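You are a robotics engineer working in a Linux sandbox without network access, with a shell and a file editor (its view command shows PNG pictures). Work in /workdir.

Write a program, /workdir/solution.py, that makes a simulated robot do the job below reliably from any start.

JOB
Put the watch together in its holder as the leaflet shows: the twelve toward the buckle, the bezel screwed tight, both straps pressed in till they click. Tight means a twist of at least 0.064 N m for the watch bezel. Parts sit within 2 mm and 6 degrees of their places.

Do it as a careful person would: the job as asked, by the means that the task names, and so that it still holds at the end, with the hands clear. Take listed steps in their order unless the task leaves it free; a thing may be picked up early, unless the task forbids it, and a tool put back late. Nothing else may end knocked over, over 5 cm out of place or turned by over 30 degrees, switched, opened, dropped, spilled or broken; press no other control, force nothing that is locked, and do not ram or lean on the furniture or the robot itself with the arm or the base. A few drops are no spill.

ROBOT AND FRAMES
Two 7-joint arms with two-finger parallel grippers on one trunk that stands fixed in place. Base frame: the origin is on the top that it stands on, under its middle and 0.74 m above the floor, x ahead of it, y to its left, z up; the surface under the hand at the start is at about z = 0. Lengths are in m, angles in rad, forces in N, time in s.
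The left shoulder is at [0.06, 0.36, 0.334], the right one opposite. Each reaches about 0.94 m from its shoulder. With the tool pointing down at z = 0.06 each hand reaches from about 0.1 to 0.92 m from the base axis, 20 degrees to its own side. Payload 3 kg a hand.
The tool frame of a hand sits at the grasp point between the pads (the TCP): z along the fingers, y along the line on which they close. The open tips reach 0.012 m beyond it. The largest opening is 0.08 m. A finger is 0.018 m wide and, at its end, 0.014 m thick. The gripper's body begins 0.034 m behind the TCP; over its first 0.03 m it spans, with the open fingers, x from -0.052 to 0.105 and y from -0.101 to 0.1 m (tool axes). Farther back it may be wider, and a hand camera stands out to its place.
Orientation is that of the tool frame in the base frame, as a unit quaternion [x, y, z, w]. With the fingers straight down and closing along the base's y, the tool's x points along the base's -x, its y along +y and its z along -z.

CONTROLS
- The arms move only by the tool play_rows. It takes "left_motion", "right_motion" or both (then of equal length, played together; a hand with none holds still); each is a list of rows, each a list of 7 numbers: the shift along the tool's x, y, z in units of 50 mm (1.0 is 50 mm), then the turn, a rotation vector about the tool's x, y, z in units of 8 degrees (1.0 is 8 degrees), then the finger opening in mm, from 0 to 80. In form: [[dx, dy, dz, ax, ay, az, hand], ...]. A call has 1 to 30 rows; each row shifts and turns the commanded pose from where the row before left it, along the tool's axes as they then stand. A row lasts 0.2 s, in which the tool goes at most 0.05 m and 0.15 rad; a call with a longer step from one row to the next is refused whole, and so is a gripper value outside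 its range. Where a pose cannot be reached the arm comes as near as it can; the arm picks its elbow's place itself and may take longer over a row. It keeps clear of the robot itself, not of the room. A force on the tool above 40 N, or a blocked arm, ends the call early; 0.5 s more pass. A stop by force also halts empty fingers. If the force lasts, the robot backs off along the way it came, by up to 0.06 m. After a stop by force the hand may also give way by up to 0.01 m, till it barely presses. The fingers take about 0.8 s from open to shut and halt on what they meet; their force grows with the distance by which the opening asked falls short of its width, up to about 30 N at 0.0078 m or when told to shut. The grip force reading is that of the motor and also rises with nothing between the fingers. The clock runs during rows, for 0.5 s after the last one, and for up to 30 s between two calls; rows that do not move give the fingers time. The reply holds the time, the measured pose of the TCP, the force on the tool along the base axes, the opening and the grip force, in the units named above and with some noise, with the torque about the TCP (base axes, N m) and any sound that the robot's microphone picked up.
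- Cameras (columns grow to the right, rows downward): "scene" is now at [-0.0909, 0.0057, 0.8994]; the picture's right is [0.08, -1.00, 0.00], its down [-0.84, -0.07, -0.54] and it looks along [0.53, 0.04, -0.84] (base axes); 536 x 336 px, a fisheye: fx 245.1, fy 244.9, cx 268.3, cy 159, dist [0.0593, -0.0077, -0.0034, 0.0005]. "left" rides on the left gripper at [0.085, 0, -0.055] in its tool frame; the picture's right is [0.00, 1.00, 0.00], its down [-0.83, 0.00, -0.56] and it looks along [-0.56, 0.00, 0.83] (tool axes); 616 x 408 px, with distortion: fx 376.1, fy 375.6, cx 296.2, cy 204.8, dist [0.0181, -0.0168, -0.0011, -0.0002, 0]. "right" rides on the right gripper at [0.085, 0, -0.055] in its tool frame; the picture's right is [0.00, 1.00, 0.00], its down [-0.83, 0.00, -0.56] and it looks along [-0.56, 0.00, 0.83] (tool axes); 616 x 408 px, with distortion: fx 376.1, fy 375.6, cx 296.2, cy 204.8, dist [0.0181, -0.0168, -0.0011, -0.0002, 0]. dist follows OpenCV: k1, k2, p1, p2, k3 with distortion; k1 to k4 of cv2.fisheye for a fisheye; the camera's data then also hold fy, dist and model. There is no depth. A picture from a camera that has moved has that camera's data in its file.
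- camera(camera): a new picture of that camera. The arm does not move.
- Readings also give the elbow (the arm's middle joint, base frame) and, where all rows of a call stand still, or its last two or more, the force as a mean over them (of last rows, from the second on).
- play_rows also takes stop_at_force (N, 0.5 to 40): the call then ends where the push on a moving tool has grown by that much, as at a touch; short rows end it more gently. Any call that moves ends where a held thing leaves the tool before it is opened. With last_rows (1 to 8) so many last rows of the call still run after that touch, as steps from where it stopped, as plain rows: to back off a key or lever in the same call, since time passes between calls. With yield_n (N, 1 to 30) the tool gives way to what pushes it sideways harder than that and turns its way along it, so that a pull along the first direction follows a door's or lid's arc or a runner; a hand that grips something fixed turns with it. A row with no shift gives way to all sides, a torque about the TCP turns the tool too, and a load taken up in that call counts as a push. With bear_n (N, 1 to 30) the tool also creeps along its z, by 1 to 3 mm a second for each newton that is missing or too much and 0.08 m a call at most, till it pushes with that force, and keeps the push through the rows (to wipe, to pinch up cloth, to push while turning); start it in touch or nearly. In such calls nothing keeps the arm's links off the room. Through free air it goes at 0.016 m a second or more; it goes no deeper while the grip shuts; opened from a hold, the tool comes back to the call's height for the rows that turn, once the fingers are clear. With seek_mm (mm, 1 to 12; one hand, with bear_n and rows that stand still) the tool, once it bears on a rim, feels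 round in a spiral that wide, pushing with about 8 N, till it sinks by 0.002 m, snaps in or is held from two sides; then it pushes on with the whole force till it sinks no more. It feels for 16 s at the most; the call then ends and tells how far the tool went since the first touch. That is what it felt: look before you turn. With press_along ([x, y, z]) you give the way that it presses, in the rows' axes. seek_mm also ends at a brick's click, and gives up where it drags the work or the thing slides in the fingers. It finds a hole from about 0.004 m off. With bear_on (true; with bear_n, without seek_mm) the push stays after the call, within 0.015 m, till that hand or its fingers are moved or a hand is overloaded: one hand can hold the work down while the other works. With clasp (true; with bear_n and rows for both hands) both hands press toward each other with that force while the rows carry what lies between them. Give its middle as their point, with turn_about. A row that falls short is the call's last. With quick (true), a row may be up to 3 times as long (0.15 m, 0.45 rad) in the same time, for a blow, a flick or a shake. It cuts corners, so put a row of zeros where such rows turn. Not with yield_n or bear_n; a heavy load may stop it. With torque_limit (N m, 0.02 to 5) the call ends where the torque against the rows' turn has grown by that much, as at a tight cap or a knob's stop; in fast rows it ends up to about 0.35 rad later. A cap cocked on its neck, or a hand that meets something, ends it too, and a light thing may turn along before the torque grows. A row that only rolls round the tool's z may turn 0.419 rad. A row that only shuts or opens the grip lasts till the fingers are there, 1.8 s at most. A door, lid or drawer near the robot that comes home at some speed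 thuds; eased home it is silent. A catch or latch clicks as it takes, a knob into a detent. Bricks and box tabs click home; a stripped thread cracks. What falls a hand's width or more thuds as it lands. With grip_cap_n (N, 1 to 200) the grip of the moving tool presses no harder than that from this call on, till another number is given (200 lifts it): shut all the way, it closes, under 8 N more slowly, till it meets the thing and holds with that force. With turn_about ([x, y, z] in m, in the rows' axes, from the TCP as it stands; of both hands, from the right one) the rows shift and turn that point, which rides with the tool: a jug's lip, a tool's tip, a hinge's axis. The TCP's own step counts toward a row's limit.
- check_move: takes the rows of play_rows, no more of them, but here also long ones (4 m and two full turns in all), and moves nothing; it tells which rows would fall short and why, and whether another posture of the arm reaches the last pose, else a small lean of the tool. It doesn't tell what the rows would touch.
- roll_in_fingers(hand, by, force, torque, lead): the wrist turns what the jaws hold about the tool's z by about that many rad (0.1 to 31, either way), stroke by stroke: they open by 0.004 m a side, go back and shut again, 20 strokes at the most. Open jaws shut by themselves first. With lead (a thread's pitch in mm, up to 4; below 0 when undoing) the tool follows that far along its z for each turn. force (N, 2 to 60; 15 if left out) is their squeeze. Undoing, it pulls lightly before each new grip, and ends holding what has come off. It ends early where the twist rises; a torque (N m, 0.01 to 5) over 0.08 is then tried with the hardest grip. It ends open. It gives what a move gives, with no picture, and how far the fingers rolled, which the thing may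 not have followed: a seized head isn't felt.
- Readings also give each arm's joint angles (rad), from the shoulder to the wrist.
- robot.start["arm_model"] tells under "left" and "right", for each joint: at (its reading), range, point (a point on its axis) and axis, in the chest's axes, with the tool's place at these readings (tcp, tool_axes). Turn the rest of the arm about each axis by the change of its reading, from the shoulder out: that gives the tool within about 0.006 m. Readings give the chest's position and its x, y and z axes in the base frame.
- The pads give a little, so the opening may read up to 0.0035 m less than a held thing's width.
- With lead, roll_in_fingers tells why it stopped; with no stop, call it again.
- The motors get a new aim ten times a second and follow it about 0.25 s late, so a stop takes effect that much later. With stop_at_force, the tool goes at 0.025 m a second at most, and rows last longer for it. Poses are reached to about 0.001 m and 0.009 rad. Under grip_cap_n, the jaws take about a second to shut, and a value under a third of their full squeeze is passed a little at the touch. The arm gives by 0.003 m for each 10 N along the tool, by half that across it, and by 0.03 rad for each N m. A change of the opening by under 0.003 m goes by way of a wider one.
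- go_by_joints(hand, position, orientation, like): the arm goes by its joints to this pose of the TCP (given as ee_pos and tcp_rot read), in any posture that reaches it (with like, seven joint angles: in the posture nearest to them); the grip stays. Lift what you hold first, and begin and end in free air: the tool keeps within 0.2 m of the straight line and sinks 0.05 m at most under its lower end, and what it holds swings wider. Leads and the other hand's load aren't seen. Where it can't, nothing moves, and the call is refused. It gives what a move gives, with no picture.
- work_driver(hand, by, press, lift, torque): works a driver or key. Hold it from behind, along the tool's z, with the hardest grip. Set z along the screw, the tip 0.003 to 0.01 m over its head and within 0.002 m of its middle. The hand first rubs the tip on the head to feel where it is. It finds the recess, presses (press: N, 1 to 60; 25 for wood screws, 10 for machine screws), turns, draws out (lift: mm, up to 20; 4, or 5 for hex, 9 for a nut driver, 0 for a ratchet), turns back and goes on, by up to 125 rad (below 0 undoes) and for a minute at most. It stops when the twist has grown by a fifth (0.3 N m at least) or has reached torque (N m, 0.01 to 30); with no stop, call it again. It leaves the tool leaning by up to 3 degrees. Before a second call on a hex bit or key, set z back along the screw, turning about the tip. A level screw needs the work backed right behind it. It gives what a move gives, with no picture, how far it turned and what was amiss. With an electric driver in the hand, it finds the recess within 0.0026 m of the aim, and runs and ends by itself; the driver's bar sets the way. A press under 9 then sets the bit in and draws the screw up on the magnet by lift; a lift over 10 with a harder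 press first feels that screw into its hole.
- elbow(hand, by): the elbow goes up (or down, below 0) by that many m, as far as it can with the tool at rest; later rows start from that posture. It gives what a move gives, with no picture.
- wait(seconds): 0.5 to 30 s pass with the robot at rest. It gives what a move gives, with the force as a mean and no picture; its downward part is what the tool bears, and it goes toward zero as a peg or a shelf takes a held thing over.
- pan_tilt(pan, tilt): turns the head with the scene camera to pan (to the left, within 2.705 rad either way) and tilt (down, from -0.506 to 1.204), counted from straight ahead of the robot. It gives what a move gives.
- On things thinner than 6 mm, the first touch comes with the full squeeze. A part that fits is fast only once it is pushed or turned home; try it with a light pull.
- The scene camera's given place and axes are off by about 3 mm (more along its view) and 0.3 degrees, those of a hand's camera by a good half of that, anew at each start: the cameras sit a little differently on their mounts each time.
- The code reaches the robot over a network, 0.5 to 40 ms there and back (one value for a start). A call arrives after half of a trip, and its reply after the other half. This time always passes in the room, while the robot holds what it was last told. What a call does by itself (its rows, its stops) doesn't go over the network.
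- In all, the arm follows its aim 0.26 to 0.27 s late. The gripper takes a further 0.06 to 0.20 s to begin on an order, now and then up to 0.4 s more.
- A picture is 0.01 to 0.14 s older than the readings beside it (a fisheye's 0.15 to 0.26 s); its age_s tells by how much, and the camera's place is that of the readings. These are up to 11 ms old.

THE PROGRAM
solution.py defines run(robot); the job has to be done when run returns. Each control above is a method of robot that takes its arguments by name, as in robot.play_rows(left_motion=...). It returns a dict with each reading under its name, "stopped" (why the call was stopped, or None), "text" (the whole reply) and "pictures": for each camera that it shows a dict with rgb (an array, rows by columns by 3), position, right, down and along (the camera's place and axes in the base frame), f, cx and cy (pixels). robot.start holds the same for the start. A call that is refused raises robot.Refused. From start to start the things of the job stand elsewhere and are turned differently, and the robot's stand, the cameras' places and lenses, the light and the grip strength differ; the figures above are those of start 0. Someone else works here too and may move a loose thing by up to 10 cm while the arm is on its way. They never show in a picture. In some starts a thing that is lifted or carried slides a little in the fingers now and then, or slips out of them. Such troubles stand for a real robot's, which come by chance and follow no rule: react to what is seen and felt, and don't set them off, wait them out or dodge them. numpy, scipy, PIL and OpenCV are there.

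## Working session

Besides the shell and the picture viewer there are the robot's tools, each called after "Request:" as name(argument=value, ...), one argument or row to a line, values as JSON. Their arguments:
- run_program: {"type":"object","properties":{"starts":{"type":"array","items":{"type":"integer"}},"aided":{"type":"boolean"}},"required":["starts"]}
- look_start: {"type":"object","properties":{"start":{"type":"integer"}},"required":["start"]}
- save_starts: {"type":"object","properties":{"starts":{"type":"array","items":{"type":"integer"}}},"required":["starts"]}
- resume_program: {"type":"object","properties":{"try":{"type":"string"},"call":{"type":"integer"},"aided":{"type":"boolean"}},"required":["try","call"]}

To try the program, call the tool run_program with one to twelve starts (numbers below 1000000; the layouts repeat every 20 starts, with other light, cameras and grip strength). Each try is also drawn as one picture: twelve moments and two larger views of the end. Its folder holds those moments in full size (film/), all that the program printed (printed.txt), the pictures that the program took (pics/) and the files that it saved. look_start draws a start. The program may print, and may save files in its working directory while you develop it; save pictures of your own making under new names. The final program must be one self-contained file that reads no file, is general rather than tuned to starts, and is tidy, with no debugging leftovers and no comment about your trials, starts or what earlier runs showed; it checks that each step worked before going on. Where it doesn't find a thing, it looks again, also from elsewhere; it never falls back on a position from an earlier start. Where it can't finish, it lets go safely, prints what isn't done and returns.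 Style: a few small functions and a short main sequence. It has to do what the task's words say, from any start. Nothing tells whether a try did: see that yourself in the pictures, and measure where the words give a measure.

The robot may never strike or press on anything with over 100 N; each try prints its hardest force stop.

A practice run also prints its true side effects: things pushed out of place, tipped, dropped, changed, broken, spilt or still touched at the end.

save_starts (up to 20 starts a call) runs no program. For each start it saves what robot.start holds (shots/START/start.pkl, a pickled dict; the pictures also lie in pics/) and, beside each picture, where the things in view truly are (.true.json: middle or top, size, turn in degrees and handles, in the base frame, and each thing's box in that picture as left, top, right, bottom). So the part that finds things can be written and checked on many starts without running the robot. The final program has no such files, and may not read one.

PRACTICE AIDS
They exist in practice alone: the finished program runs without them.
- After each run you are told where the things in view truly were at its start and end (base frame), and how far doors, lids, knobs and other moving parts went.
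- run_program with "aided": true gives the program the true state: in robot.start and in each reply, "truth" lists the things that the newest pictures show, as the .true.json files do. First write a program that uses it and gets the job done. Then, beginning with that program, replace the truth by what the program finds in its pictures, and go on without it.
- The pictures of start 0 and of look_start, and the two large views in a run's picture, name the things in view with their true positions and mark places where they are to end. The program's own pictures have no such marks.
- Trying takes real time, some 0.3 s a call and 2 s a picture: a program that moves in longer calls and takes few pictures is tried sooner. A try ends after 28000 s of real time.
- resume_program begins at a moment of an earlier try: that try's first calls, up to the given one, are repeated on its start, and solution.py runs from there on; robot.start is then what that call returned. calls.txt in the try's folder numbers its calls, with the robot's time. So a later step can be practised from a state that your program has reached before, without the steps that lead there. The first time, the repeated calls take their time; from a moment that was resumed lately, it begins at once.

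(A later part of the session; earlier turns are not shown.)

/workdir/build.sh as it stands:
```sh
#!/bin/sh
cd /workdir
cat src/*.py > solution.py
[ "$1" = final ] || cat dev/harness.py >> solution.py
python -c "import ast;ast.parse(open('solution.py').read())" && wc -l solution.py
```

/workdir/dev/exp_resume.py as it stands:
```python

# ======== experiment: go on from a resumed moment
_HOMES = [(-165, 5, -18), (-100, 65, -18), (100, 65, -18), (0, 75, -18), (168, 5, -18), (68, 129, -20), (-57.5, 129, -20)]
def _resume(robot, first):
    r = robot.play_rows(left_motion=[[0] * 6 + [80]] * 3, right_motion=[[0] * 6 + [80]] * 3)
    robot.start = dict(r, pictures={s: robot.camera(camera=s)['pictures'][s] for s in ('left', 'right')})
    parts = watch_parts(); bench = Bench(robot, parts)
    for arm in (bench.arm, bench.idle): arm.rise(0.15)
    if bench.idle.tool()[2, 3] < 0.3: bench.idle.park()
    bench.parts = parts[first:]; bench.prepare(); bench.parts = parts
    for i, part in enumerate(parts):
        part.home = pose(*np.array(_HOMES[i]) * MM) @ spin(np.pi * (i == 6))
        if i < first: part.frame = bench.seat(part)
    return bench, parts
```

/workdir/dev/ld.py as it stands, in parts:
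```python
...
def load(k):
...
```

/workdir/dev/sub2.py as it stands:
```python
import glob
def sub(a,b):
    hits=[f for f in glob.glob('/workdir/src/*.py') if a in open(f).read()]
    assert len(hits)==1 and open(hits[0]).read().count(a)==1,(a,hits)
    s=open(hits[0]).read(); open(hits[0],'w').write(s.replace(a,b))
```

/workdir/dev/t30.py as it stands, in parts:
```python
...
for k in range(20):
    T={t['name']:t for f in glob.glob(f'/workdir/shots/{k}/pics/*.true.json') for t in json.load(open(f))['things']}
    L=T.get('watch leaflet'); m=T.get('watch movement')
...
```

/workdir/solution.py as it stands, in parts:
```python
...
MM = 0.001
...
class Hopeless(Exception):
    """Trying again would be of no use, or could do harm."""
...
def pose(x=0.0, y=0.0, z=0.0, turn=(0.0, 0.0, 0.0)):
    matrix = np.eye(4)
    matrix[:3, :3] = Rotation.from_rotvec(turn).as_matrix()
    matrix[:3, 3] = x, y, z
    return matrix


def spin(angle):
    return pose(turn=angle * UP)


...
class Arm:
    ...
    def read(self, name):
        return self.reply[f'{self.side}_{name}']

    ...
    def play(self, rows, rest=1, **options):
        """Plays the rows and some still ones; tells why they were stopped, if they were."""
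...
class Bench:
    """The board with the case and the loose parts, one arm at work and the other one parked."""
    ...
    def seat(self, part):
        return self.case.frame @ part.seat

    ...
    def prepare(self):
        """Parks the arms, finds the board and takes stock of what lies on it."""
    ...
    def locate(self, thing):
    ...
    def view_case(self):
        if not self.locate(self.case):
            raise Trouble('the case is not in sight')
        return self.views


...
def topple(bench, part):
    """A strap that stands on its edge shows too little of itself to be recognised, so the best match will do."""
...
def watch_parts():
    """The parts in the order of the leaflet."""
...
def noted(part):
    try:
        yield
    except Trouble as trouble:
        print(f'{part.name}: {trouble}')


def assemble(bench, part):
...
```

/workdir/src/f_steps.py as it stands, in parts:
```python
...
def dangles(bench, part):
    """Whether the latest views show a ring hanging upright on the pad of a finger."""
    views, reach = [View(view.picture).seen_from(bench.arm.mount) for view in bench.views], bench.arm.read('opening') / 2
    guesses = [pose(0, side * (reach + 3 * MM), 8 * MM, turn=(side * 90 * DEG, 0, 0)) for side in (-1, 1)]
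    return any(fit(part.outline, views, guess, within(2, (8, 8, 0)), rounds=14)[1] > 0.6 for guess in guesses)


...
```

```bash
cd /workdir; d=$(ls -dt runs/* | head -1); echo $d; cut -c1-220 $d/log.txt | head -80
```

```text
runs/082_start522
[  0    0s]   fit OPEN_PADS [ 503.3 -172.3  273.7    0.1    0.    -0. ] q=0.97 moved [-1.2  1.   2.8] [ 0.1  0.  -0. ] q0=0.18
[  0    0s]   fit OPEN_PADS [523.7 204.1 331.1  -0.    0.    0. ] q=0.97 moved [-0.2 -2.3  2.7] [-0.  0.  0.] q0=0.14
[  5   97s]         truth dial rim [214.  19.  82. -94.  90.]
[  6   97s]   fit CASE [238.   -0.3  41.1   0.    0.  -90. ] q=0.95 moved [-0.  -0.3  0.1] [ 0.  0. -0.] q0=0.95
[  6   97s]   fit RIM [  1.  -28.3   7.4 -89.6  -4.1   2.6] q=0.64 moved [ 1.  -0.3 -0.6] [ 0.3 -0.   2.6] q0=0.47
[  7   99s]         truth dial rim [329.  70.  68. -48.  91.]
[  8  105s]     play_rows stopped in row 27 (right hand): TOUCH HEARD None [ 310.    51.2   25.7] [0.0, -0.2, 0.3] [0.0, -0.01, 0.04] 0.0499 [ 0.9  0.5  0.1  2.4 -0.1  0.3 -1.2]
[  8  105s]         truth dial rim [328.  69.  27. -48.  83.]
[  8  105s]     feel right 1 calls, err [-1.1 -1.1 -2.6] at [310.   51.2  25.7   0.1  -0.1 135.1] True
[  9  107s]         truth dial rim [315.  57.  10. -58.   0.]
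[  9  107s]     feel right 1 calls, err [-0.   1.   0.2] at [302.2  41.9  25.5   0.1  -0.1 135.1] 
[ 10  109s]     feel right 1 calls, err [ 0.2  0.6  0.3] at [316.8  56.2  25.2   0.1  -0.1 134.6] 
[ 16  114s]   fit RIM [310.1  48.4   7.2   0.   -0.7 135. ] q=0.01 moved [ 0.1 -1.3 -0.9] [ 0.  -0.7  0. ] q0=-0.00
[ 16  114s]   fit RIM [ 314.7   57.1    8.7    0.7    0.   135. ] q=0.99 moved [ 4.7  7.4  0.5] [ 0.7  0.   0. ] q0=-0.00
[ 16  114s] > pick_up dial rim
[ 19  119s]   fit RIM [ 314.8   57.2    8.7    0.7    0.   135. ] q=0.99 moved [ 0.1  0.1  0. ] [ 0. -0. -0.] q0=0.99
[ 20  124s]     play_rows stopped in row 20 (right hand): TOUCH HEARD None [ 314.3   56.9   21. ] [-0.2, -0.2, -0.1] [0.03, 0.01, 0.01] 0.0499 [ 1.3  0.5 -0.3  2.4  0.4  0.3  1.2]
[ 20  124s]     feel right 1 calls, err [ 0.2 -0.4 -1.9] at [314.3  56.9  21.   -0.   -0.  -30.3] True
[ 21  125s]     settle right 1 calls, err [ 0.2 -0.4 -0.2] at [314.3  56.9  22.2  -0.   -0.  -30.3] 
[ 22  126s]         truth dial rim [313.  58.  11. -64.   2.]
[ 22  126s]     grip 0 0.0352 10.5 [0.1, -0.6, -0.3] [0.0, 0.02, 0.0] right [ 1.3  0.5 -0.3  2.4  0.4  0.3  1.2]
[ 23  128s]         truth dial rim [313.  57.  21. -64.   2.]
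[ 23  128s]     feel right 1 calls, err [ 0.  -0.1  0.1] at [314.1  56.7  32.   -0.   -0.  -30.3] 
[ 23  128s] > drop_in dial rim
[ 24  129s]         truth dial rim [313.  57.  65. -64.   2.]
[ 25  134s]         truth dial rim [238.  -2.  64.  71.   1.]
[ 26  134s]   fit CASE [237.6  -0.6  41.1   0.    0.  -89.6] q=0.86 moved [-0.3 -0.3  0. ] [ 0.   0.   0.4] q0=0.79
[ 26  134s]   fit RIM IN HAND q=0.98 moved [ 1.  0. -0.] [-0.6 -1.8 -0. ] q0=0.92
[ 27  135s]         truth dial rim [238.  -2.  53.  72.   1.]
[ 27  135s]     settle right 0 calls, err [-0.   0.1 -0.6] at [237.8  -0.7  64.3   0.7  -0.7 105. ] 
[ 28  137s]         truth dial rim [239.  -1.  46.  72.   1.]
[ 28  137s]     settle right 0 calls, err [-0.2 -0.4  0.5] at [238.2  -0.4  57.2   0.   -0.3 105. ] 
[ 29  138s]         truth dial rim [239.  -2.  43.  71.   1.]
[ 29  138s]     feel right 1 calls, err [ 0.7 -0.6 -0.1] at [238.6  -1.2  54.8   0.5  -0.3 104.5] 
[ 29  138s]     settle right 0 calls, err [ 0.7 -0.6 -0.1] at [238.6  -1.2  54.8   0.5  -0.3 104.5] 
[ 30  139s]         truth dial rim [ 238.    0.   38.   72.    0.]
[ 30  139s]     grip 48.0 0.0482 0.1 [-0.6, 0.5, 0.2] [0.03, -0.01, 0.03] right [ 1.1  0.2  0.   2.7 -0.1  0.2 -0.7]
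[ 31  140s] > looks_seated dial rim
[ 37  144s]   fit CASE [237.8  -0.4  41.1   0.    0.  -90. ] q=0.95 moved [-0.2 -0.1 -0. ] [ 0.   0.   0.1] q0=0.95
[ 37  144s]   fit RIM [237.8   0.2  36.9   0.    0.  -90. ] q=0.99 moved [ 0.1  0.6 -0.2] [ 0.  0.  0.] q0=0.99
[ 37  144s] < looks_seated True
last seen
   watch movement: [238.   0.  34. -89.   0.]
   watch bezel: [ 243. -168.   27.  -90.    0.]
   buckle strap: [ 367. -113.   24.  -90.    0.]
   long watch strap: [367. 111.  23. -90.   0.]
   watch board: [288.   0.  18. -90.   0.]
   open watch case: [236.   0.  35. -90.   0.]
   cloth basket: [ 423. -500.   40.  -90.    0.]
   dial rim: [ 238.    0.   38.   72.    0.]
   watch glass: [313.   0.  24. -90.   0.]
```

```bash
cd /workdir; python - <<'E'
exec(open('dev/sub2.py').read())
sub("rounds=14)[1] > 0.6 for guess","rounds=14)[1] > 0.5 for guess")
import json,glob
for k in range(20):
    for f in glob.glob(f'shots/{k}/pics/*.true.json'):
        d=json.load(open(f)); d=d if isinstance(d,list) else d.get('things',d)
        m=[t for t in d if t['name']=='watch movement']
        if m: print(k,m[0].get('centre'),end='; '); break
E
./build.sh; cat >> solution.py <<'E'

def _run(robot):
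    t0 = _time.time(); play = Arm.play
    def play2(self, *a, **k):
        if _time.time() - t0 > 200: raise Hopeless('timeout')
        return play(self, *a, **k)
    Arm.play = play2
    parts = watch_parts(); bench = Bench(robot, parts)
    try:
        bench.prepare(); assemble(bench, parts[0]); bench.locate(parts[1])
    except Hopeless as e: print(e)
    print(parts[0].done)
E
```

```text
0 [0.303, 0.1, 0.026]; 1 [0.303, 0.1, 0.026]; 2 [0.303, 0.1, 0.026]; 3 [0.253, 0.2, 0.026]; 4 [0.203, 0.15, 0.026]; 5 [0.203, 0.15, 0.026]; 6 [0.253, 0.15, 0.026]; 7 [0.303, 0.1, 0.026]; 8 [0.303, 0.2, 0.026]; 9 [0.303, 0.15, 0.026]; 10 [0.303, 0.25, 0.026]; 11 [0.303, 0.2, 0.026]; 12 [0.303, 0.1, 0.026]; 13 [0.303, 0.1, 0.026]; 14 [0.303, 0.3, 0.026]; 15 [0.303, 0.25, 0.026]; 16 [0.303, 0.1, 0.026]; 17 [0.303, 0.15, 0.026]; 18 [0.253, 0.15, 0.026]; 19 [0.253, 0.1, 0.026]; 1362 solution.py
```

Request:
run_program(
  starts=[414,14,34,54,15,35,403,408,410,411,407,405],
  aided=true,
)

```text
start 414: the program ran to its end; ended at 61 s after 59 calls; force stops 0; side effects: none; picture: runs/083_start414/film.png
truly, at the start (base frame, m): watch movement middle [0.303, 0.3, 0.026], turned -115.0 degrees; watch bezel middle [0.243, 0.032, 0.027], turned -90.0 degrees; buckle strap middle [0.367, 0.087, 0.024], turned -90.0 degrees; long watch strap middle [0.367, 0.311, 0.023], turned -90.0 degrees; watch leaflet middle [0.53, 0.145, 0.133], turned -86.0 degrees
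truly, at the end (base frame, m): watch movement middle [0.303, 0.3, 0.026], turned -115.0 degrees; watch bezel middle [0.243, 0.032, 0.027], turned -90.0 degrees; buckle strap middle [0.367, 0.087, 0.024], turned -90.0 degrees; long watch strap middle [0.367, 0.311, 0.023], turned -90.0 degrees; open watch case middle [0.236, 0.2, 0.035], turned -90.0 degrees; watch board middle [0.288, 0.2, 0.018], turned -90.0 degrees; watch leaflet middle [0.53, 0.145, 0.133], turned -86.0 degrees
True
calls 59 robot s 60 real s 93

start 14: the program ran to its end; ended at 62 s after 60 calls; force stops 0; side effects: none; picture: runs/083_start14/film.png
truly, at the start (base frame, m): watch movement middle [0.303, 0.3, 0.026], turned -115.0 degrees; watch bezel middle [0.243, 0.032, 0.027], turned -90.0 degrees; buckle strap middle [0.367, 0.087, 0.024], turned -90.0 degrees; long watch strap middle [0.367, 0.311, 0.023], turned -90.0 degrees; watch leaflet middle [0.53, 0.145, 0.133], turned -86.0 degrees
truly, at the end (base frame, m): watch movement middle [0.303, 0.3, 0.026], turned -115.0 degrees; watch bezel middle [0.243, 0.032, 0.027], turned -90.0 degrees; buckle strap middle [0.367, 0.087, 0.024], turned -90.0 degrees; long watch strap middle [0.367, 0.311, 0.023], turned -90.0 degrees; open watch case middle [0.236, 0.2, 0.035], turned -90.0 degrees; watch board middle [0.288, 0.2, 0.018], turned -90.0 degrees; watch leaflet middle [0.53, 0.145, 0.133], turned -86.0 degrees
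True
calls 60 robot s 62 real s 109

start 34: the program ran to its end; ended at 61 s after 62 calls; force stops 0; side effects: none; picture: runs/083_start34/film.png
truly, at the start (base frame, m): watch movement middle [0.303, 0.3, 0.026], turned -115.0 degrees; watch bezel middle [0.243, 0.032, 0.027], turned -90.0 degrees; buckle strap middle [0.367, 0.087, 0.024], turned -90.0 degrees; long watch strap middle [0.367, 0.311, 0.023], turned -90.0 degrees; watch leaflet middle [0.53, 0.145, 0.133], turned -86.0 degrees; watch board middle [0.288, 0.2, 0.018], turned -90.0 degrees; open watch case middle [0.236, 0.2, 0.035], turned -90.0 degrees
truly, at the end (base frame, m): watch movement middle [0.303, 0.3, 0.026], turned -115.0 degrees; watch bezel middle [0.243, 0.032, 0.027], turned -90.0 degrees; buckle strap middle [0.367, 0.087, 0.024], turned -90.0 degrees; long watch strap middle [0.367, 0.311, 0.023], turned -90.0 degrees; open watch case middle [0.236, 0.2, 0.035], turned -90.0 degrees; watch board middle [0.288, 0.2, 0.018], turned -90.0 degrees; watch leaflet middle [0.53, 0.145, 0.133], turned -86.0 degrees
True
calls 62 robot s 61 real s 95

start 54: the program ran to its end; ended at 66 s after 62 calls; force stops 0; side effects: none; picture: runs/083_start54/film.png
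truly, at the start (base frame, m): watch movement middle [0.303, 0.3, 0.026], turned -115.0 degrees; watch bezel middle [0.243, 0.032, 0.027], turned -90.0 degrees; buckle strap middle [0.367, 0.087, 0.024], turned -90.0 degrees; long watch strap middle [0.367, 0.311, 0.023], turned -90.0 degrees; watch leaflet middle [0.53, 0.145, 0.133], turned -86.0 degrees; watch board middle [0.288, 0.2, 0.018], turned -90.0 degrees; open watch case middle [0.236, 0.2, 0.035], turned -90.0 degrees; pink polishing cloth middle [0.341, -0.284, 0.04]; cloth basket middle [0.423, -0.3, 0.04], turned -90.0 degrees
truly, at the end (base frame, m): watch movement middle [0.303, 0.3, 0.026], turned -115.0 degrees; watch bezel middle [0.243, 0.032, 0.027], turned -90.0 degrees; buckle strap middle [0.367, 0.087, 0.024], turned -90.0 degrees; long watch strap middle [0.367, 0.311, 0.023], turned -90.0 degrees; open watch case middle [0.236, 0.2, 0.035], turned -90.0 degrees; watch board middle [0.288, 0.2, 0.018], turned -90.0 degrees; watch leaflet middle [0.53, 0.145, 0.133], turned -86.0 degrees
True
calls 62 robot s 66 real s 112

start 15: the program ran to its end; ended at 64 s after 56 calls; force stops 0; side effects: none; picture: runs/083_start15/film.png
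truly, at the start (base frame, m): watch movement middle [0.303, 0.25, 0.026], turned -115.0 degrees; watch bezel middle [0.243, -0.018, 0.027], turned -90.0 degrees; buckle strap middle [0.367, 0.037, 0.024], turned -90.0 degrees; long watch strap middle [0.367, 0.261, 0.023], turned -90.0 degrees; watch leaflet middle [0.556, 0.201, 0.133], turned -84.0 degrees; watch board middle [0.288, 0.15, 0.018], turned -90.0 degrees; open watch case middle [0.236, 0.15, 0.035], turned -90.0 degrees
truly, at the end (base frame, m): watch movement middle [0.303, 0.25, 0.026], turned -115.0 degrees; watch bezel middle [0.243, -0.018, 0.027], turned -90.0 degrees; long watch strap middle [0.367, 0.261, 0.023], turned -90.0 degrees; open watch case middle [0.236, 0.15, 0.035], turned -90.0 degrees; watch board middle [0.288, 0.15, 0.018], turned -90.0 degrees; watch leaflet middle [0.556, 0.201, 0.133], turned -84.0 degrees
True
calls 56 robot s 64 real s 104

start 35: the program ran to its end; ended at 65 s after 56 calls; force stops 0; side effects: none; picture: runs/083_start35/film.png
truly, at the start (base frame, m): watch movement middle [0.303, 0.25, 0.026], turned -115.0 degrees; watch bezel middle [0.243, -0.018, 0.027], turned -90.0 degrees; buckle strap middle [0.367, 0.037, 0.024], turned -90.0 degrees; long watch strap middle [0.367, 0.261, 0.023], turned -90.0 degrees; watch leaflet middle [0.556, 0.201, 0.133], turned -84.0 degrees; watch board middle [0.288, 0.15, 0.018], turned -90.0 degrees; open watch case middle [0.236, 0.15, 0.035], turned -90.0 degrees
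truly, at the end (base frame, m): watch movement middle [0.303, 0.25, 0.026], turned -115.0 degrees; watch bezel middle [0.243, -0.018, 0.027], turned -90.0 degrees; buckle strap middle [0.367, 0.037, 0.024], turned -90.0 degrees; long watch strap middle [0.367, 0.261, 0.023], turned -90.0 degrees; open watch case middle [0.236, 0.15, 0.035], turned -90.0 degrees; watch board middle [0.288, 0.15, 0.018], turned -90.0 degrees; watch leaflet middle [0.556, 0.201, 0.133], turned -84.0 degrees
True
calls 56 robot s 65 real s 111

start 403: the program ran to its end; ended at 60 s after 52 calls; force stops 0; side effects: none; picture: runs/083_start403/film.png
truly, at the start (base frame, m): watch movement middle [0.253, 0.2, 0.026], turned -115.0 degrees; watch bezel middle [0.193, -0.068, 0.027], turned -90.0 degrees; buckle strap middle [0.317, -0.013, 0.024], turned -90.0 degrees; long watch strap middle [0.317, 0.211, 0.023], turned -90.0 degrees; watch leaflet middle [0.473, 0.01, 0.133], turned -87.0 degrees
truly, at the end (base frame, m): watch movement middle [0.253, 0.2, 0.026], turned -115.0 degrees; watch bezel middle [0.193, -0.068, 0.027], turned -90.0 degrees; long watch strap middle [0.317, 0.211, 0.023], turned -90.0 degrees; open watch case middle [0.186, 0.1, 0.035], turned -90.0 degrees; watch board middle [0.238, 0.1, 0.018], turned -90.0 degrees; watch leaflet middle [0.473, 0.01, 0.133], turned -87.0 degrees
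True
calls 52 robot s 60 real s 93

start 408: the program ran to its end; ended at 62 s after 54 calls; force stops 0; side effects: none; picture: runs/083_start408/film.png
truly, at the start (base frame, m): watch movement middle [0.303, 0.2, 0.026], turned -115.0 degrees; watch bezel middle [0.243, -0.068, 0.027], turned -90.0 degrees; buckle strap middle [0.367, -0.013, 0.024], turned -90.0 degrees; long watch strap middle [0.367, 0.211, 0.023], turned -90.0 degrees; watch leaflet middle [0.552, 0.184, 0.133], turned -89.0 degrees
truly, at the end (base frame, m): watch movement middle [0.303, 0.2, 0.026], turned -115.0 degrees; watch bezel middle [0.243, -0.068, 0.027], turned -90.0 degrees; long watch strap middle [0.367, 0.211, 0.023], turned -90.0 degrees; open watch case middle [0.236, 0.1, 0.035], turned -90.0 degrees; watch board middle [0.288, 0.1, 0.018], turned -90.0 degrees; watch leaflet middle [0.552, 0.184, 0.133], turned -89.0 degrees
True
calls 54 robot s 62 real s 103

start 410: the program ran to its end; ended at 63 s after 56 calls; force stops 0; side effects: none; picture: runs/083_start410/film.png
truly, at the start (base frame, m): watch movement middle [0.303, 0.25, 0.026], turned -115.0 degrees; watch bezel middle [0.243, -0.018, 0.027], turned -90.0 degrees; buckle strap middle [0.367, 0.037, 0.024], turned -90.0 degrees; long watch strap middle [0.367, 0.261, 0.023], turned -90.0 degrees; watch leaflet middle [0.558, 0.08, 0.133], turned -83.0 degrees; open watch case middle [0.236, 0.15, 0.035], turned -90.0 degrees; watch board middle [0.288, 0.15, 0.018], turned -90.0 degrees
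truly, at the end (base frame, m): watch movement middle [0.303, 0.25, 0.026], turned -115.0 degrees; watch bezel middle [0.243, -0.018, 0.027], turned -90.0 degrees; long watch strap middle [0.367, 0.261, 0.023], turned -90.0 degrees; open watch case middle [0.236, 0.15, 0.035], turned -90.0 degrees; watch board middle [0.288, 0.15, 0.018], turned -90.0 degrees; watch leaflet middle [0.558, 0.08, 0.133], turned -83.0 degrees
True
calls 56 robot s 63 real s 100

start 411: the program ran to its end; ended at 57 s after 51 calls; force stops 0; side effects: none; picture: runs/083_start411/film.png
truly, at the start (base frame, m): watch movement middle [0.303, 0.2, 0.026], turned -115.0 degrees; watch bezel middle [0.243, -0.068, 0.027], turned -90.0 degrees; buckle strap middle [0.367, -0.013, 0.024], turned -90.0 degrees; long watch strap middle [0.367, 0.211, 0.023], turned -90.0 degrees; watch leaflet middle [0.569, 0.206, 0.133], turned -94.0 degrees; watch board middle [0.288, 0.1, 0.018], turned -90.0 degrees
truly, at the end (base frame, m): watch movement middle [0.303, 0.2, 0.026], turned -115.0 degrees; watch bezel middle [0.243, -0.068, 0.027], turned -90.0 degrees; long watch strap middle [0.367, 0.211, 0.023], turned -90.0 degrees; open watch case middle [0.236, 0.1, 0.035], turned -90.0 degrees; watch board middle [0.288, 0.1, 0.018], turned -90.0 degrees; watch leaflet middle [0.569, 0.206, 0.133], turned -94.0 degrees
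True
calls 51 robot s 58 real s 78

start 407: the program ran to its end; ended at 56 s after 46 calls; force stops 0; side effects: none; picture: runs/083_start407/film.png
truly, at the start (base frame, m): watch movement middle [0.303, 0.1, 0.026], turned -115.0 degrees; watch bezel middle [0.243, -0.168, 0.027], turned -90.0 degrees; buckle strap middle [0.367, -0.113, 0.024], turned -90.0 degrees; long watch strap middle [0.367, 0.111, 0.023], turned -90.0 degrees; watch leaflet middle [0.553, 0.072, 0.133], turned -87.0 degrees; cloth basket middle [0.423, -0.5, 0.04], turned -90.0 degrees; pink polishing cloth middle [0.341, -0.484, 0.04]; purple display cloth middle [0.487, -0.548, 0.034]; yellow dusting cloth middle [0.353, -0.583, 0.045]; watch board middle [0.288, 0.0, 0.018], turned -90.0 degrees
truly, at the end (base frame, m): watch movement middle [0.303, 0.1, 0.026], turned -115.0 degrees; watch bezel middle [0.243, -0.168, 0.027], turned -90.0 degrees; long watch strap middle [0.367, 0.111, 0.023], turned -90.0 degrees; open watch case middle [0.236, 0.0, 0.035], turned -90.0 degrees; watch board middle [0.288, 0.0, 0.018], turned -90.0 degrees; watch leaflet middle [0.553, 0.072, 0.133], turned -87.0 degrees
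True
calls 46 robot s 56 real s 99

start 405: the program ran to its end; ended at 62 s after 51 calls; force stops 0; side effects: none; picture: runs/083_start405/film.png
truly, at the start (base frame, m): watch movement middle [0.203, 0.15, 0.026], turned -115.0 degrees; watch bezel middle [0.143, -0.118, 0.027], turned -90.0 degrees; buckle strap middle [0.267, -0.063, 0.024], turned -90.0 degrees; long watch strap middle [0.267, 0.161, 0.023], turned -90.0 degrees; watch leaflet middle [0.451, 0.04, 0.133], turned -99.0 degrees; watch board middle [0.188, 0.05, 0.018], turned -90.0 degrees; open watch case middle [0.136, 0.05, 0.035], turned -90.0 degrees
truly, at the end (base frame, m): watch movement middle [0.203, 0.15, 0.026], turned -115.0 degrees; watch bezel middle [0.143, -0.118, 0.027], turned -90.0 degrees; long watch strap middle [0.267, 0.161, 0.023], turned -90.0 degrees; watch board middle [0.188, 0.05, 0.018], turned -90.0 degrees; watch leaflet middle [0.451, 0.04, 0.133], turned -99.0 degrees
True
calls 51 robot s 62 real s 88
```

```bash
cd /workdir; n=$(ls -dt runs/* | head -1 | cut -c6-8); for d in runs/${n}_*; do echo == $d; grep -E "CHECK|fit SPACER \[|grip 0|pick_up" $d/log.txt | sed 's/CHECK.*would fall short//' | cut -c1-150; done
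```

```text
== runs/083_start14
[ 16   21s]     : row 1, 2, 3 (row 1: the arm would meet the other arm; short by 0.071 m and 0.0 rad; no clear posture reaches the last pose from here
[ 18   29s]     : row 1, 2, 3 (row 1: the arm would meet the other arm; short by 0.074 m and 0.0 rad; no clear posture reaches the last pose from here
[ 19   29s]     : row 1, 2, 3 (row 1: the arm would meet the other arm; short by 0.084 m and 0.0 rad; no clear posture reaches the last pose from here
[ 20   29s]     : row 1, 2, 3 (row 1: the arm would meet the other arm; short by 0.087 m and 0.0 rad; another posture of the arm reaches the last pose
[ 21   29s]     : row 1, 2, 3 (row 1: the arm would meet the robot's body; short by 0.057 m and 0.227 rad; no clear posture reaches the last pose from
[ 22   29s]     : row 1, 2, 3 (row 1: the arm would meet the robot's body; short by 0.05 m and 0.192 rad; no clear posture reaches the last pose from 
[ 27   33s]   fit SPACER [242.8 365.3  22.5   0.4   0.4 -90.1] q=1.00 moved [-0.3  0.2 -0.3] [ 0.2  0.2 -0. ] q0=1.00
[ 27   33s] > pick_up spacer ring
[ 28   33s]     : row 1, 2, 3 (row 1: the arm would meet the other arm; short by 0.015 m and 0.122 rad; another posture of the arm reaches the last po
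[ 30   34s]     : row 1, 2, 3 (row 1: the arm would meet the robot's body; short by 0.008 m and 0.07 rad; another posture of the arm reaches the last 
[ 31   34s]     : row 2, 3, 4, 5, 6, 7, 8 (row 2: the arm would meet the robot's body; short by 0.01 m and 0.471 rad; another posture of the arm reach
[ 34   35s]   fit SPACER [242.7 364.8  22.5   0.4   0.4 -90.1] q=1.00 moved [-0.1 -0.4 -0. ] [-0. -0. -0.] q0=1.00
[ 37   42s]     grip 0 0.0359 11.1 [-1.0, -0.2, 0.7] [-0.04, 0.0, -0.03] right [ 1.   1.1  0.5  1.2 -0.6  0.9 -0.8]
[ 53   58s]     : row 3 (row 3: the arm would meet the robot's body; short by 0.009 m and 0.0 rad; no clear posture reaches the last pose from here; i
[ 55   59s]     : row 3 (row 3: the arm would meet the robot's body; short by 0.009 m and 0.0 rad; no clear posture reaches the last pose from here; i
== runs/083_start15
[ 17   22s]     : row 3 (row 3: the arm would meet the other arm; short by 0.076 m and 0.0 rad; no clear posture reaches the last pose from here)
[ 19   30s]     : row 3 (row 3: the arm would meet the other arm; short by 0.07 m and 0.0 rad; no clear posture reaches the last pose from here)
[ 20   30s]     : row 3 (row 3: the arm would meet the other arm; short by 0.039 m and 0.0 rad; no clear posture reaches the last pose from here; it d
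[ 25   33s]   fit SPACER [243.3 315.   22.7   0.3   0.3 -90. ] q=1.00 moved [ 0.1  0.2 -0. ] [ 0.1 -0.  -0. ] q0=1.00
[ 25   33s] > pick_up spacer ring
[ 26   33s]     : row 1, 2, 3 (row 1: the arm would meet the robot's body; short by 0.022 m and 0.157 rad; another posture of the arm reaches the last
[ 28   34s]     : row 1, 2, 3 (row 1: the arm would meet the robot's body; short by 0.022 m and 0.157 rad; another posture of the arm reaches the last
[ 31   36s]   fit SPACER [243.  315.1  22.7   0.3   0.3 -90. ] q=1.00 moved [-0.2  0.1  0. ] [-0. -0. -0.] q0=1.00
[ 34   43s]     grip 0 0.0356 10.4 [-0.4, 0.1, 0.7] [0.01, -0.01, 0.03] right [ 1.2  0.9  0.1  1.5 -0.1  0.7 -0.7]
== runs/083_start34
[ 16   20s]     : row 1, 2, 3 (row 1: the arm would meet the other arm; short by 0.071 m and 0.0 rad; no clear posture reaches the last pose from here
[ 18   27s]     : row 1, 2, 3 (row 1: the arm would meet the other arm; short by 0.08 m and 0.0 rad; no clear posture reaches the last pose from here)
[ 19   27s]     : row 1, 2, 3 (row 1: the arm would meet the other arm; short by 0.083 m and 0.0 rad; no clear posture reaches the last pose from here
[ 20   27s]     : row 1, 2, 3 (row 1: the arm would meet the other arm; short by 0.085 m and 0.0 rad; another posture of the arm reaches the last pose
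[ 21   27s]     : row 1, 2, 3 (row 1: the arm would meet the robot's body; short by 0.057 m and 0.227 rad; no clear posture reaches the last pose from
[ 22   27s]     : row 1, 2, 3 (row 1: the arm would meet the robot's body; short by 0.049 m and 0.192 rad; no clear posture reaches the last pose from
[ 27   31s]   fit SPACER [242.9 365.   22.8   0.4   0.7 -89.8] q=1.00 moved [ 0.3  1.1  0.3] [ 0.2  0.2 -0. ] q0=0.90
[ 27   31s] > pick_up spacer ring
[ 28   31s]     : row 2, 3, 4, 5, 6, 7, 8 (row 2: the arm would meet the robot's body; short by 0.009 m and 0.454 rad; another posture of the arm reac
[ 30   32s]     : row 2, 3, 4, 5, 6, 7, 8 (row 2: the arm would meet the robot's body; short by 0.009 m and 0.454 rad; another posture of the arm reac
[ 31   32s]     : row 1, 2, 3 (row 1: the arm would meet the other arm; short by 0.007 m and 0.07 rad; another posture of the arm reaches the last pos
[ 32   32s]     : row 1, 2, 3, 4, 5, 6, 7, 8 (row 1: the arm would meet the robot's body; short by 0.001 m and 0.07 rad; another posture of the arm re
[ 35   33s]   fit SPACER [243.2 365.   22.8   0.4   0.7 -89.8] q=1.00 moved [ 0.3 -0.  -0. ] [-0.  0. -0.] q0=1.00
[ 39   41s]     grip 0 0.036 9.5 [0.6, -0.3, 0.3] [-0.03, 0.01, -0.01] right [ 1.   1.1  0.4  1.2 -0.5  0.9 -0.8]
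[ 55   57s]     : row 3 (row 3: the arm would meet the robot's body; short by 0.009 m and 0.0 rad; no clear posture reaches the last pose from here; i
[ 57   58s]     : row 3 (row 3: the arm would meet the robot's body; short by 0.009 m and 0.0 rad; no clear posture reaches the last pose from here; i
== runs/083_start35
[ 16   20s]     : row 3 (row 3: the arm would meet the other arm; short by 0.078 m and 0.0 rad; no clear posture reaches the last pose from here)
[ 18   28s]     : row 3 (row 3: the arm would meet the robot's body; short by 0.071 m and 0.0 rad; no clear posture reaches the last pose from here)
[ 19   28s]     : row 3 (row 3: the arm would meet the other arm; short by 0.041 m and 0.0 rad; no clear posture reaches the last pose from here; it d
[ 24   32s]   fit SPACER [243.2 314.9  23.1   0.5   0.4 -90. ] q=1.00 moved [ 0.6  0.  -0.2] [ 0.1 -0.2 -0. ] q0=1.00
[ 24   32s] > pick_up spacer ring
[ 25   32s]     : row 1, 2, 3 (row 1: the arm would meet the robot's body; short by 0.023 m and 0.14 rad; another posture of the arm reaches the last 
[ 27   33s]     : row 1, 2, 3 (row 1: the arm would meet the robot's body; short by 0.023 m and 0.14 rad; another posture of the arm reaches the last 
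[ 30   35s]   fit SPACER [243.2 315.1  23.1   0.5   0.4 -90. ] q=1.00 moved [ 0.   0.2  0. ] [-0. -0. -0.] q0=1.00
[ 35   44s]     grip 0 0.0356 11.3 [-0.2, 0.1, 0.1] [0.04, -0.01, 0.0] right [ 1.2  0.9  0.1  1.5 -0.1  0.7 -0.7]
== runs/083_start403
[ 16   20s]     : row 2, 3 (row 2: the arm would meet the other arm; short by 0.025 m and 0.0 rad; no clear posture reaches the last pose from here)
[ 18   28s]     : row 2, 3 (row 2: the arm would meet the robot's body; short by 0.021 m and 0.0 rad; no clear posture reaches the last pose from here
[ 19   28s]     : row 3 (row 3: the arm would meet the robot's body; short by 0.073 m and 0.0 rad; no clear posture reaches the last pose from here)
[ 20   28s]     : row 3 (row 3: the arm would meet the robot's body; short by 0.024 m and 0.0 rad; no clear posture reaches the last pose from here; i
[ 21   28s]     : row 3 (row 3: the arm would meet the robot's body; short by 0.092 m and 0.0 rad; no clear posture reaches the last pose from here; i
[ 26   32s]   fit SPACER [193.1 265.1  22.8   0.2   0.4 -90.2] q=1.00 moved [ 0.2 -0.5  0.2] [ 0.3  0.  -0. ] q0=1.00
[ 26   32s] > pick_up spacer ring
[ 29   34s]   fit SPACER [193.2 264.9  22.8   0.2   0.4 -90.2] q=1.00 moved [ 0.1 -0.2 -0. ] [-0.  0. -0.] q0=1.00
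[ 32   40s]     grip 0 0.0357 11.9 [0.4, 0.4, 0.3] [0.0, -0.04, -0.01] right [ 1.3  0.7  0.1  1.8 -0.1  0.6 -0.4]
== runs/083_start405
[ 17   23s]     : row 3 (row 3: the arm would meet the other arm; short by 0.064 m and 0.0 rad; no clear posture reaches the last pose from here; it d
[ 19   31s]     : row 3 (row 3: the arm would meet the robot's body; short by 0.06 m and 0.0 rad; no clear posture reaches the last pose from here; it
[ 20   31s]     : row 3 (row 3: the arm would meet the robot's body; short by 0.03 m and 0.0 rad; no clear posture reaches the last pose from here; it
[ 25   34s]   fit SPACER [143.  215.5  22.2   0.4   0.2 -90.1] q=1.00 moved [ 0.2 -0.7 -0.5] [ 0.3 -0.1 -0. ] q0=0.88
[ 25   34s] > pick_up spacer ring
[ 28   36s]   fit SPACER [143.  215.7  22.2   0.4   0.2 -90.1] q=1.00 moved [-0.   0.2  0. ] [ 0. -0.  0.] q0=1.00
[ 31   42s]     grip 0 0.036 9.5 [0.1, 0.4, -0.3] [0.0, -0.02, 0.03] right [ 1.   0.7  0.4  2.  -0.5  0.5  0.2]
== runs/083_start407
[ 21   30s]   fit SPACER [243.  165.1  23.    0.7   0.1 -90. ] q=1.00 moved [ 1.5 -0.6 -0.1] [ 0.1 -0.4 -0. ] q0=0.75
[ 21   30s] > pick_up spacer ring
[ 24   31s]   fit SPACER [242.9 165.1  23.    0.7   0.1 -90. ] q=1.00 moved [-0.1  0.   0. ] [ 0. -0.  0.] q0=1.00
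[ 26   37s]     grip 0 0.0358 11.9 [-1.0, -0.2, 0.0] [0.01, 0.02, 0.02] right [ 1.2  0.6  0.1  2.2 -0.1  0.4 -0.3]
== runs/083_start408
[ 17   21s]     : row 3 (row 3: the arm would meet the other arm; short by 0.06 m and 0.0 rad; no clear posture reaches the last pose from here)
[ 19   29s]     : row 3 (row 3: the arm would meet the robot's body; short by 0.056 m and 0.0 rad; no clear posture reaches the last pose from here)
[ 20   29s]     : row 3 (row 3: the arm would meet the robot's body; short by 0.025 m and 0.0 rad; no clear posture reaches the last pose from here; i
[ 25   32s]   fit SPACER [243.1 265.5  22.1   0.3   0.1 -90.2] q=1.00 moved [-0.1 -0.7 -0.3] [ 0.2  0.  -0. ] q0=0.99
[ 25   32s] > pick_up spacer ring
[ 28   33s]   fit SPACER [243.  265.6  22.1   0.3   0.1 -90.2] q=1.00 moved [-0.2  0.1  0. ] [-0.  0.  0.] q0=1.00
[ 33   42s]     grip 0 0.036 10.9 [-0.2, 0.0, -0.2] [0.0, -0.02, 0.0] right [ 1.3  0.8  0.   1.8 -0.   0.6 -0.3]
== runs/083_start410
[ 17   21s]     : row 3 (row 3: the arm would meet the other arm; short by 0.076 m and 0.0 rad; no clear posture reaches the last pose from here)
[ 19   29s]     : row 3 (row 3: the arm would meet the other arm; short by 0.07 m and 0.0 rad; no clear posture reaches the last pose from here)
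[ 20   29s]     : row 3 (row 3: the arm would meet the other arm; short by 0.04 m and 0.0 rad; no clear posture reaches the last pose from here; it do
[ 25   32s]   fit SPACER [243.2 314.9  22.7   0.2   0.3 -89.9] q=1.00 moved [ 0.5  0.1 -0.1] [ 0.1 -0.1 -0. ] q0=1.00
[ 25   32s] > pick_up spacer ring
[ 26   32s]     : row 1, 2, 3 (row 1: the arm would meet the robot's body; short by 0.021 m and 0.157 rad; another posture of the arm reaches the last
[ 28   33s]     : row 1, 2, 3 (row 1: the arm would meet the robot's body; short by 0.021 m and 0.157 rad; another posture of the arm reaches the last
[ 31   35s]   fit SPACER [243.  314.8  22.7   0.2   0.3 -89.9] q=1.00 moved [-0.2 -0.1  0. ] [-0.  0.  0.] q0=1.00
[ 35   42s]     grip 0 0.0355 10.9 [0.2, 0.3, 1.3] [0.0, -0.03, -0.03] right [ 1.2  0.9  0.1  1.5 -0.1  0.7 -0.7]
== runs/083_start411
[ 16   19s]     : row 3 (row 3: the arm would meet the other arm; short by 0.058 m and 0.0 rad; no clear posture reaches the last pose from here)
[ 18   27s]     : row 3 (row 3: the arm would meet the robot's body; short by 0.055 m and 0.0 rad; no clear posture reaches the last pose from here; i
[ 19   27s]     : row 3 (row 3: the arm would meet the robot's body; short by 0.022 m and 0.0 rad; no clear posture reaches the last pose from here; i
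[ 24   30s]   fit SPACER [243.2 265.2  23.1   0.3   0.3 -90.1] q=1.00 moved [ 0.5  0.1 -0.1] [ 0.2 -0.2 -0. ] q0=1.00
[ 24   30s] > pick_up spacer ring
[ 27   31s]   fit SPACER [243.2 264.7  23.1   0.3   0.3 -90.1] q=1.00 moved [-0.1 -0.5 -0. ] [ 0. -0.  0.] q0=1.00
[ 30   38s]     grip 0 0.0358 10.9 [0.5, -0.2, 0.9] [-0.02, -0.02, 0.02] right [ 1.3  0.8  0.   1.8 -0.   0.6 -0.3]
== runs/083_start414
[ 16   20s]     : row 1, 2, 3 (row 1: the arm would meet the other arm; short by 0.068 m and 0.0 rad; no clear posture reaches the last pose from here
[ 18   27s]     : row 1, 2, 3 (row 1: the arm would meet the other arm; short by 0.073 m and 0.0 rad; no clear posture reaches the last pose from here
[ 19   27s]     : row 1, 2, 3 (row 1: the arm would meet the other arm; short by 0.081 m and 0.0 rad; no clear posture reaches the last pose from here
[ 20   27s]     : row 1, 2, 3 (row 1: the arm would meet the other arm; short by 0.082 m and 0.0 rad; another posture of the arm reaches the last pose
[ 21   27s]     : row 1, 2, 3 (row 1: the arm would meet the robot's body; short by 0.059 m and 0.227 rad; no clear posture reaches the last pose from
[ 22   27s]     : row 1, 2, 3 (row 1: the arm would meet the robot's body; short by 0.048 m and 0.175 rad; no clear posture reaches the last pose from
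[ 27   31s]   fit SPACER [242.8 365.1  22.5   0.3   0.5 -90. ] q=1.00 moved [-0.5 -0.2 -0.5] [-0.1  0.3  0. ] q0=1.00
[ 27   31s] > pick_up spacer ring
[ 28   31s]     : row 1, 2, 3 (row 1: the arm would meet the robot's body; short by 0.008 m and 0.07 rad; another posture of the arm reaches the last 
[ 30   32s]     : row 1, 2, 3 (row 1: the arm would meet the other arm; short by 0.008 m and 0.07 rad; another posture of the arm reaches the last pos
[ 31   32s]     : row 2, 3, 4, 5, 6, 7, 8 (row 2: the arm would meet the robot's body; short by 0.01 m and 0.454 rad; another posture of the arm reach
[ 34   34s]   fit SPACER [242.9 365.2  22.5   0.3   0.5 -90. ] q=1.00 moved [ 0.1  0.  -0. ] [-0.  0.  0.] q0=1.00
[ 36   39s]     grip 0 0.0357 10.6 [-0.3, -0.8, 0.1] [0.01, -0.02, -0.02] right [ 1.   1.1  0.5  1.2 -0.6  0.9 -0.8]
[ 52   56s]     : row 3 (row 3: the arm would meet the robot's body; short by 0.009 m and 0.0 rad; no clear posture reaches the last pose from here; i
[ 54   57s]     : row 3 (row 3: the arm would meet the robot's body; short by 0.009 m and 0.0 rad; no clear posture reaches the last pose from here; i
== runs/083_start54
[ 17   22s]     : row 1, 2, 3 (row 1: the arm would meet the other arm; short by 0.067 m and 0.0 rad; no clear posture reaches the last pose from here
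[ 19   30s]     : row 1, 2, 3 (row 1: the arm would meet the other arm; short by 0.075 m and 0.0 rad; no clear posture reaches the last pose from here
[ 20   30s]     : row 1, 2, 3 (row 1: the arm would meet the robot's body; short by 0.061 m and 0.0 rad; no clear posture reaches the last pose from h
[ 21   30s]     : row 1, 2, 3 (row 1: the arm would meet the robot's body; short by 0.061 m and 0.0 rad; another posture of the arm reaches the last p
[ 22   30s]     : row 1, 2, 3 (row 1: the arm would meet the robot's body; short by 0.057 m and 0.209 rad; no clear posture reaches the last pose from
[ 23   30s]     : row 2, 3 (row 2: the arm is stretched; short by 0.005 m and 0.017 rad; no clear posture reaches the last pose from here; it does wit
[ 28   34s]   fit SPACER [243.2 364.6  23.2   0.2   0.6 -89.9] q=1.00 moved [ 0.6  0.8 -0.3] [-0.1 -0.2 -0. ] q0=0.95
[ 28   34s] > pick_up spacer ring
[ 29   34s]     : row 2, 3, 4, 5, 6, 7, 8 (row 2: the arm would meet the robot's body; short by 0.011 m and 0.471 rad; another posture of the arm reac
[ 31   36s]     : row 2, 3, 4, 5, 6, 7, 8 (row 2: the arm would meet the robot's body; short by 0.011 m and 0.471 rad; another posture of the arm reac
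[ 32   36s]     : row 1, 2, 3 (row 1: the arm would meet the other arm; short by 0.008 m and 0.07 rad; another posture of the arm reaches the last pos
[ 33   36s]     : row 1, 2, 3, 4, 5, 6, 7, 8 (row 1: the arm would meet the robot's body; short by 0.002 m and 0.087 rad; another posture of the arm r
[ 36   37s]   fit SPACER [243.2 364.9  23.2   0.2   0.6 -89.9] q=1.00 moved [ 0.   0.2  0. ] [-0. -0. -0.] q0=1.00
[ 39   44s]     grip 0 0.036 9.6 [0.5, -0.6, -0.7] [0.01, -0.01, 0.0] right [ 1.   1.1  0.5  1.2 -0.6  0.9 -0.8]
[ 55   61s]     : row 3 (row 3: the arm would meet the robot's body; short by 0.01 m and 0.0 rad; no clear posture reaches the last pose from here; it
[ 57   62s]     : row 3 (row 3: the arm would meet the robot's body; short by 0.01 m and 0.0 rad; no clear posture reaches the last pose from here; it
```

Request:
save_starts(
  starts=[535],
)

```text
shots/535: start.pkl, pics/000_scene.true.json, pics/000_right.true.json, pics/000_left.true.json
```

```bash
cd /workdir; ./build.sh; cat dev/exp_resume.py >> solution.py; python - <<'E'
import pickle,base64,zlib
s=pickle.load(open('/workdir/shots/535/start.pkl','rb')); s['pictures'].pop('scene',None)
open('/workdir/solution.py','a').write('import base64,zlib\n_S0=zlib.decompress(base64.b64decode(%r))\n'%base64.b64encode(zlib.compress(pickle.dumps(s))))
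E
cat >> solution.py <<'E'

def _run(robot):
    robot.start = _pickle.loads(_S0)
    parts = watch_parts(); bench = Bench(robot, parts)
    r = robot.play_rows(right_motion=[[0] * 6 + [32]])
    bench.arm.reply = bench.idle.reply = r; bench.arm.width = 32.0; bench.arm.poised = True
    bench.case.frame = pose(0.238, 0.15, 0.041) @ spin(-np.pi / 2); bench.middle = np.array([0.288, 0.15, 0])
    for i, part in enumerate(parts):
        part.home = pose(*np.array(_HOMES[i]) * MM) @ spin(np.pi * (i == 6))
        part.frame, part.done = bench.seat(part), i < 6
    parts[6].frame = None; parts[6].missed = 1
    bench.view_case()
    t0 = _time.time(); play = Arm.play
    def play2(self, *a, **k):
        if _time.time() - t0 > 170: raise Hopeless('timeout')
        return play(self, *a, **k)
    Arm.play = play2
    try:
        with noted(parts[6]): topple(bench, parts[6])
        assemble(bench, parts[6])
    except Hopeless as e: print(e)
    print(parts[6].done)
E
```

```text
1362 solution.py
```

Request:
resume_program(
  try="079_start535",
  call=278,
  aided=true,
)

```text
start 535: the program ran to its end; ended at 466 s after 98 calls; force stops 0; side effects: none; picture: runs/085_start535/film.png
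truly, at the start (base frame, m): watch movement middle [0.303, 0.25, 0.026], turned -115.0 degrees; watch bezel middle [0.243, -0.018, 0.027], turned -90.0 degrees; buckle strap middle [0.367, 0.037, 0.024], turned -90.0 degrees; long watch strap middle [0.367, 0.261, 0.023], turned -90.0 degrees; watch leaflet middle [0.556, 0.201, 0.133], turned -84.0 degrees
truly, at the end (base frame, m): watch movement middle [0.238, 0.149, 0.034], turned -89.0 degrees; dial rim middle [0.238, 0.149, 0.038], turned -89.0 degrees; watch glass middle [0.238, 0.149, 0.04], turned -89.0 degrees; watch bezel middle [0.238, 0.15, 0.04], turned -90.0 degrees; buckle strap middle [0.238, 0.08, 0.034], turned -90.0 degrees; long watch strap middle [0.346, 0.24, 0.019], turned -87.0 degrees; open watch case middle [0.236, 0.15, 0.035], turned -90.0 degrees; watch board middle [0.288, 0.15, 0.018], turned -90.0 degrees; watch leaflet middle [0.556, 0.201, 0.133], turned -84.0 degrees
timeout
False
calls 98 robot s 466 real s 181
```

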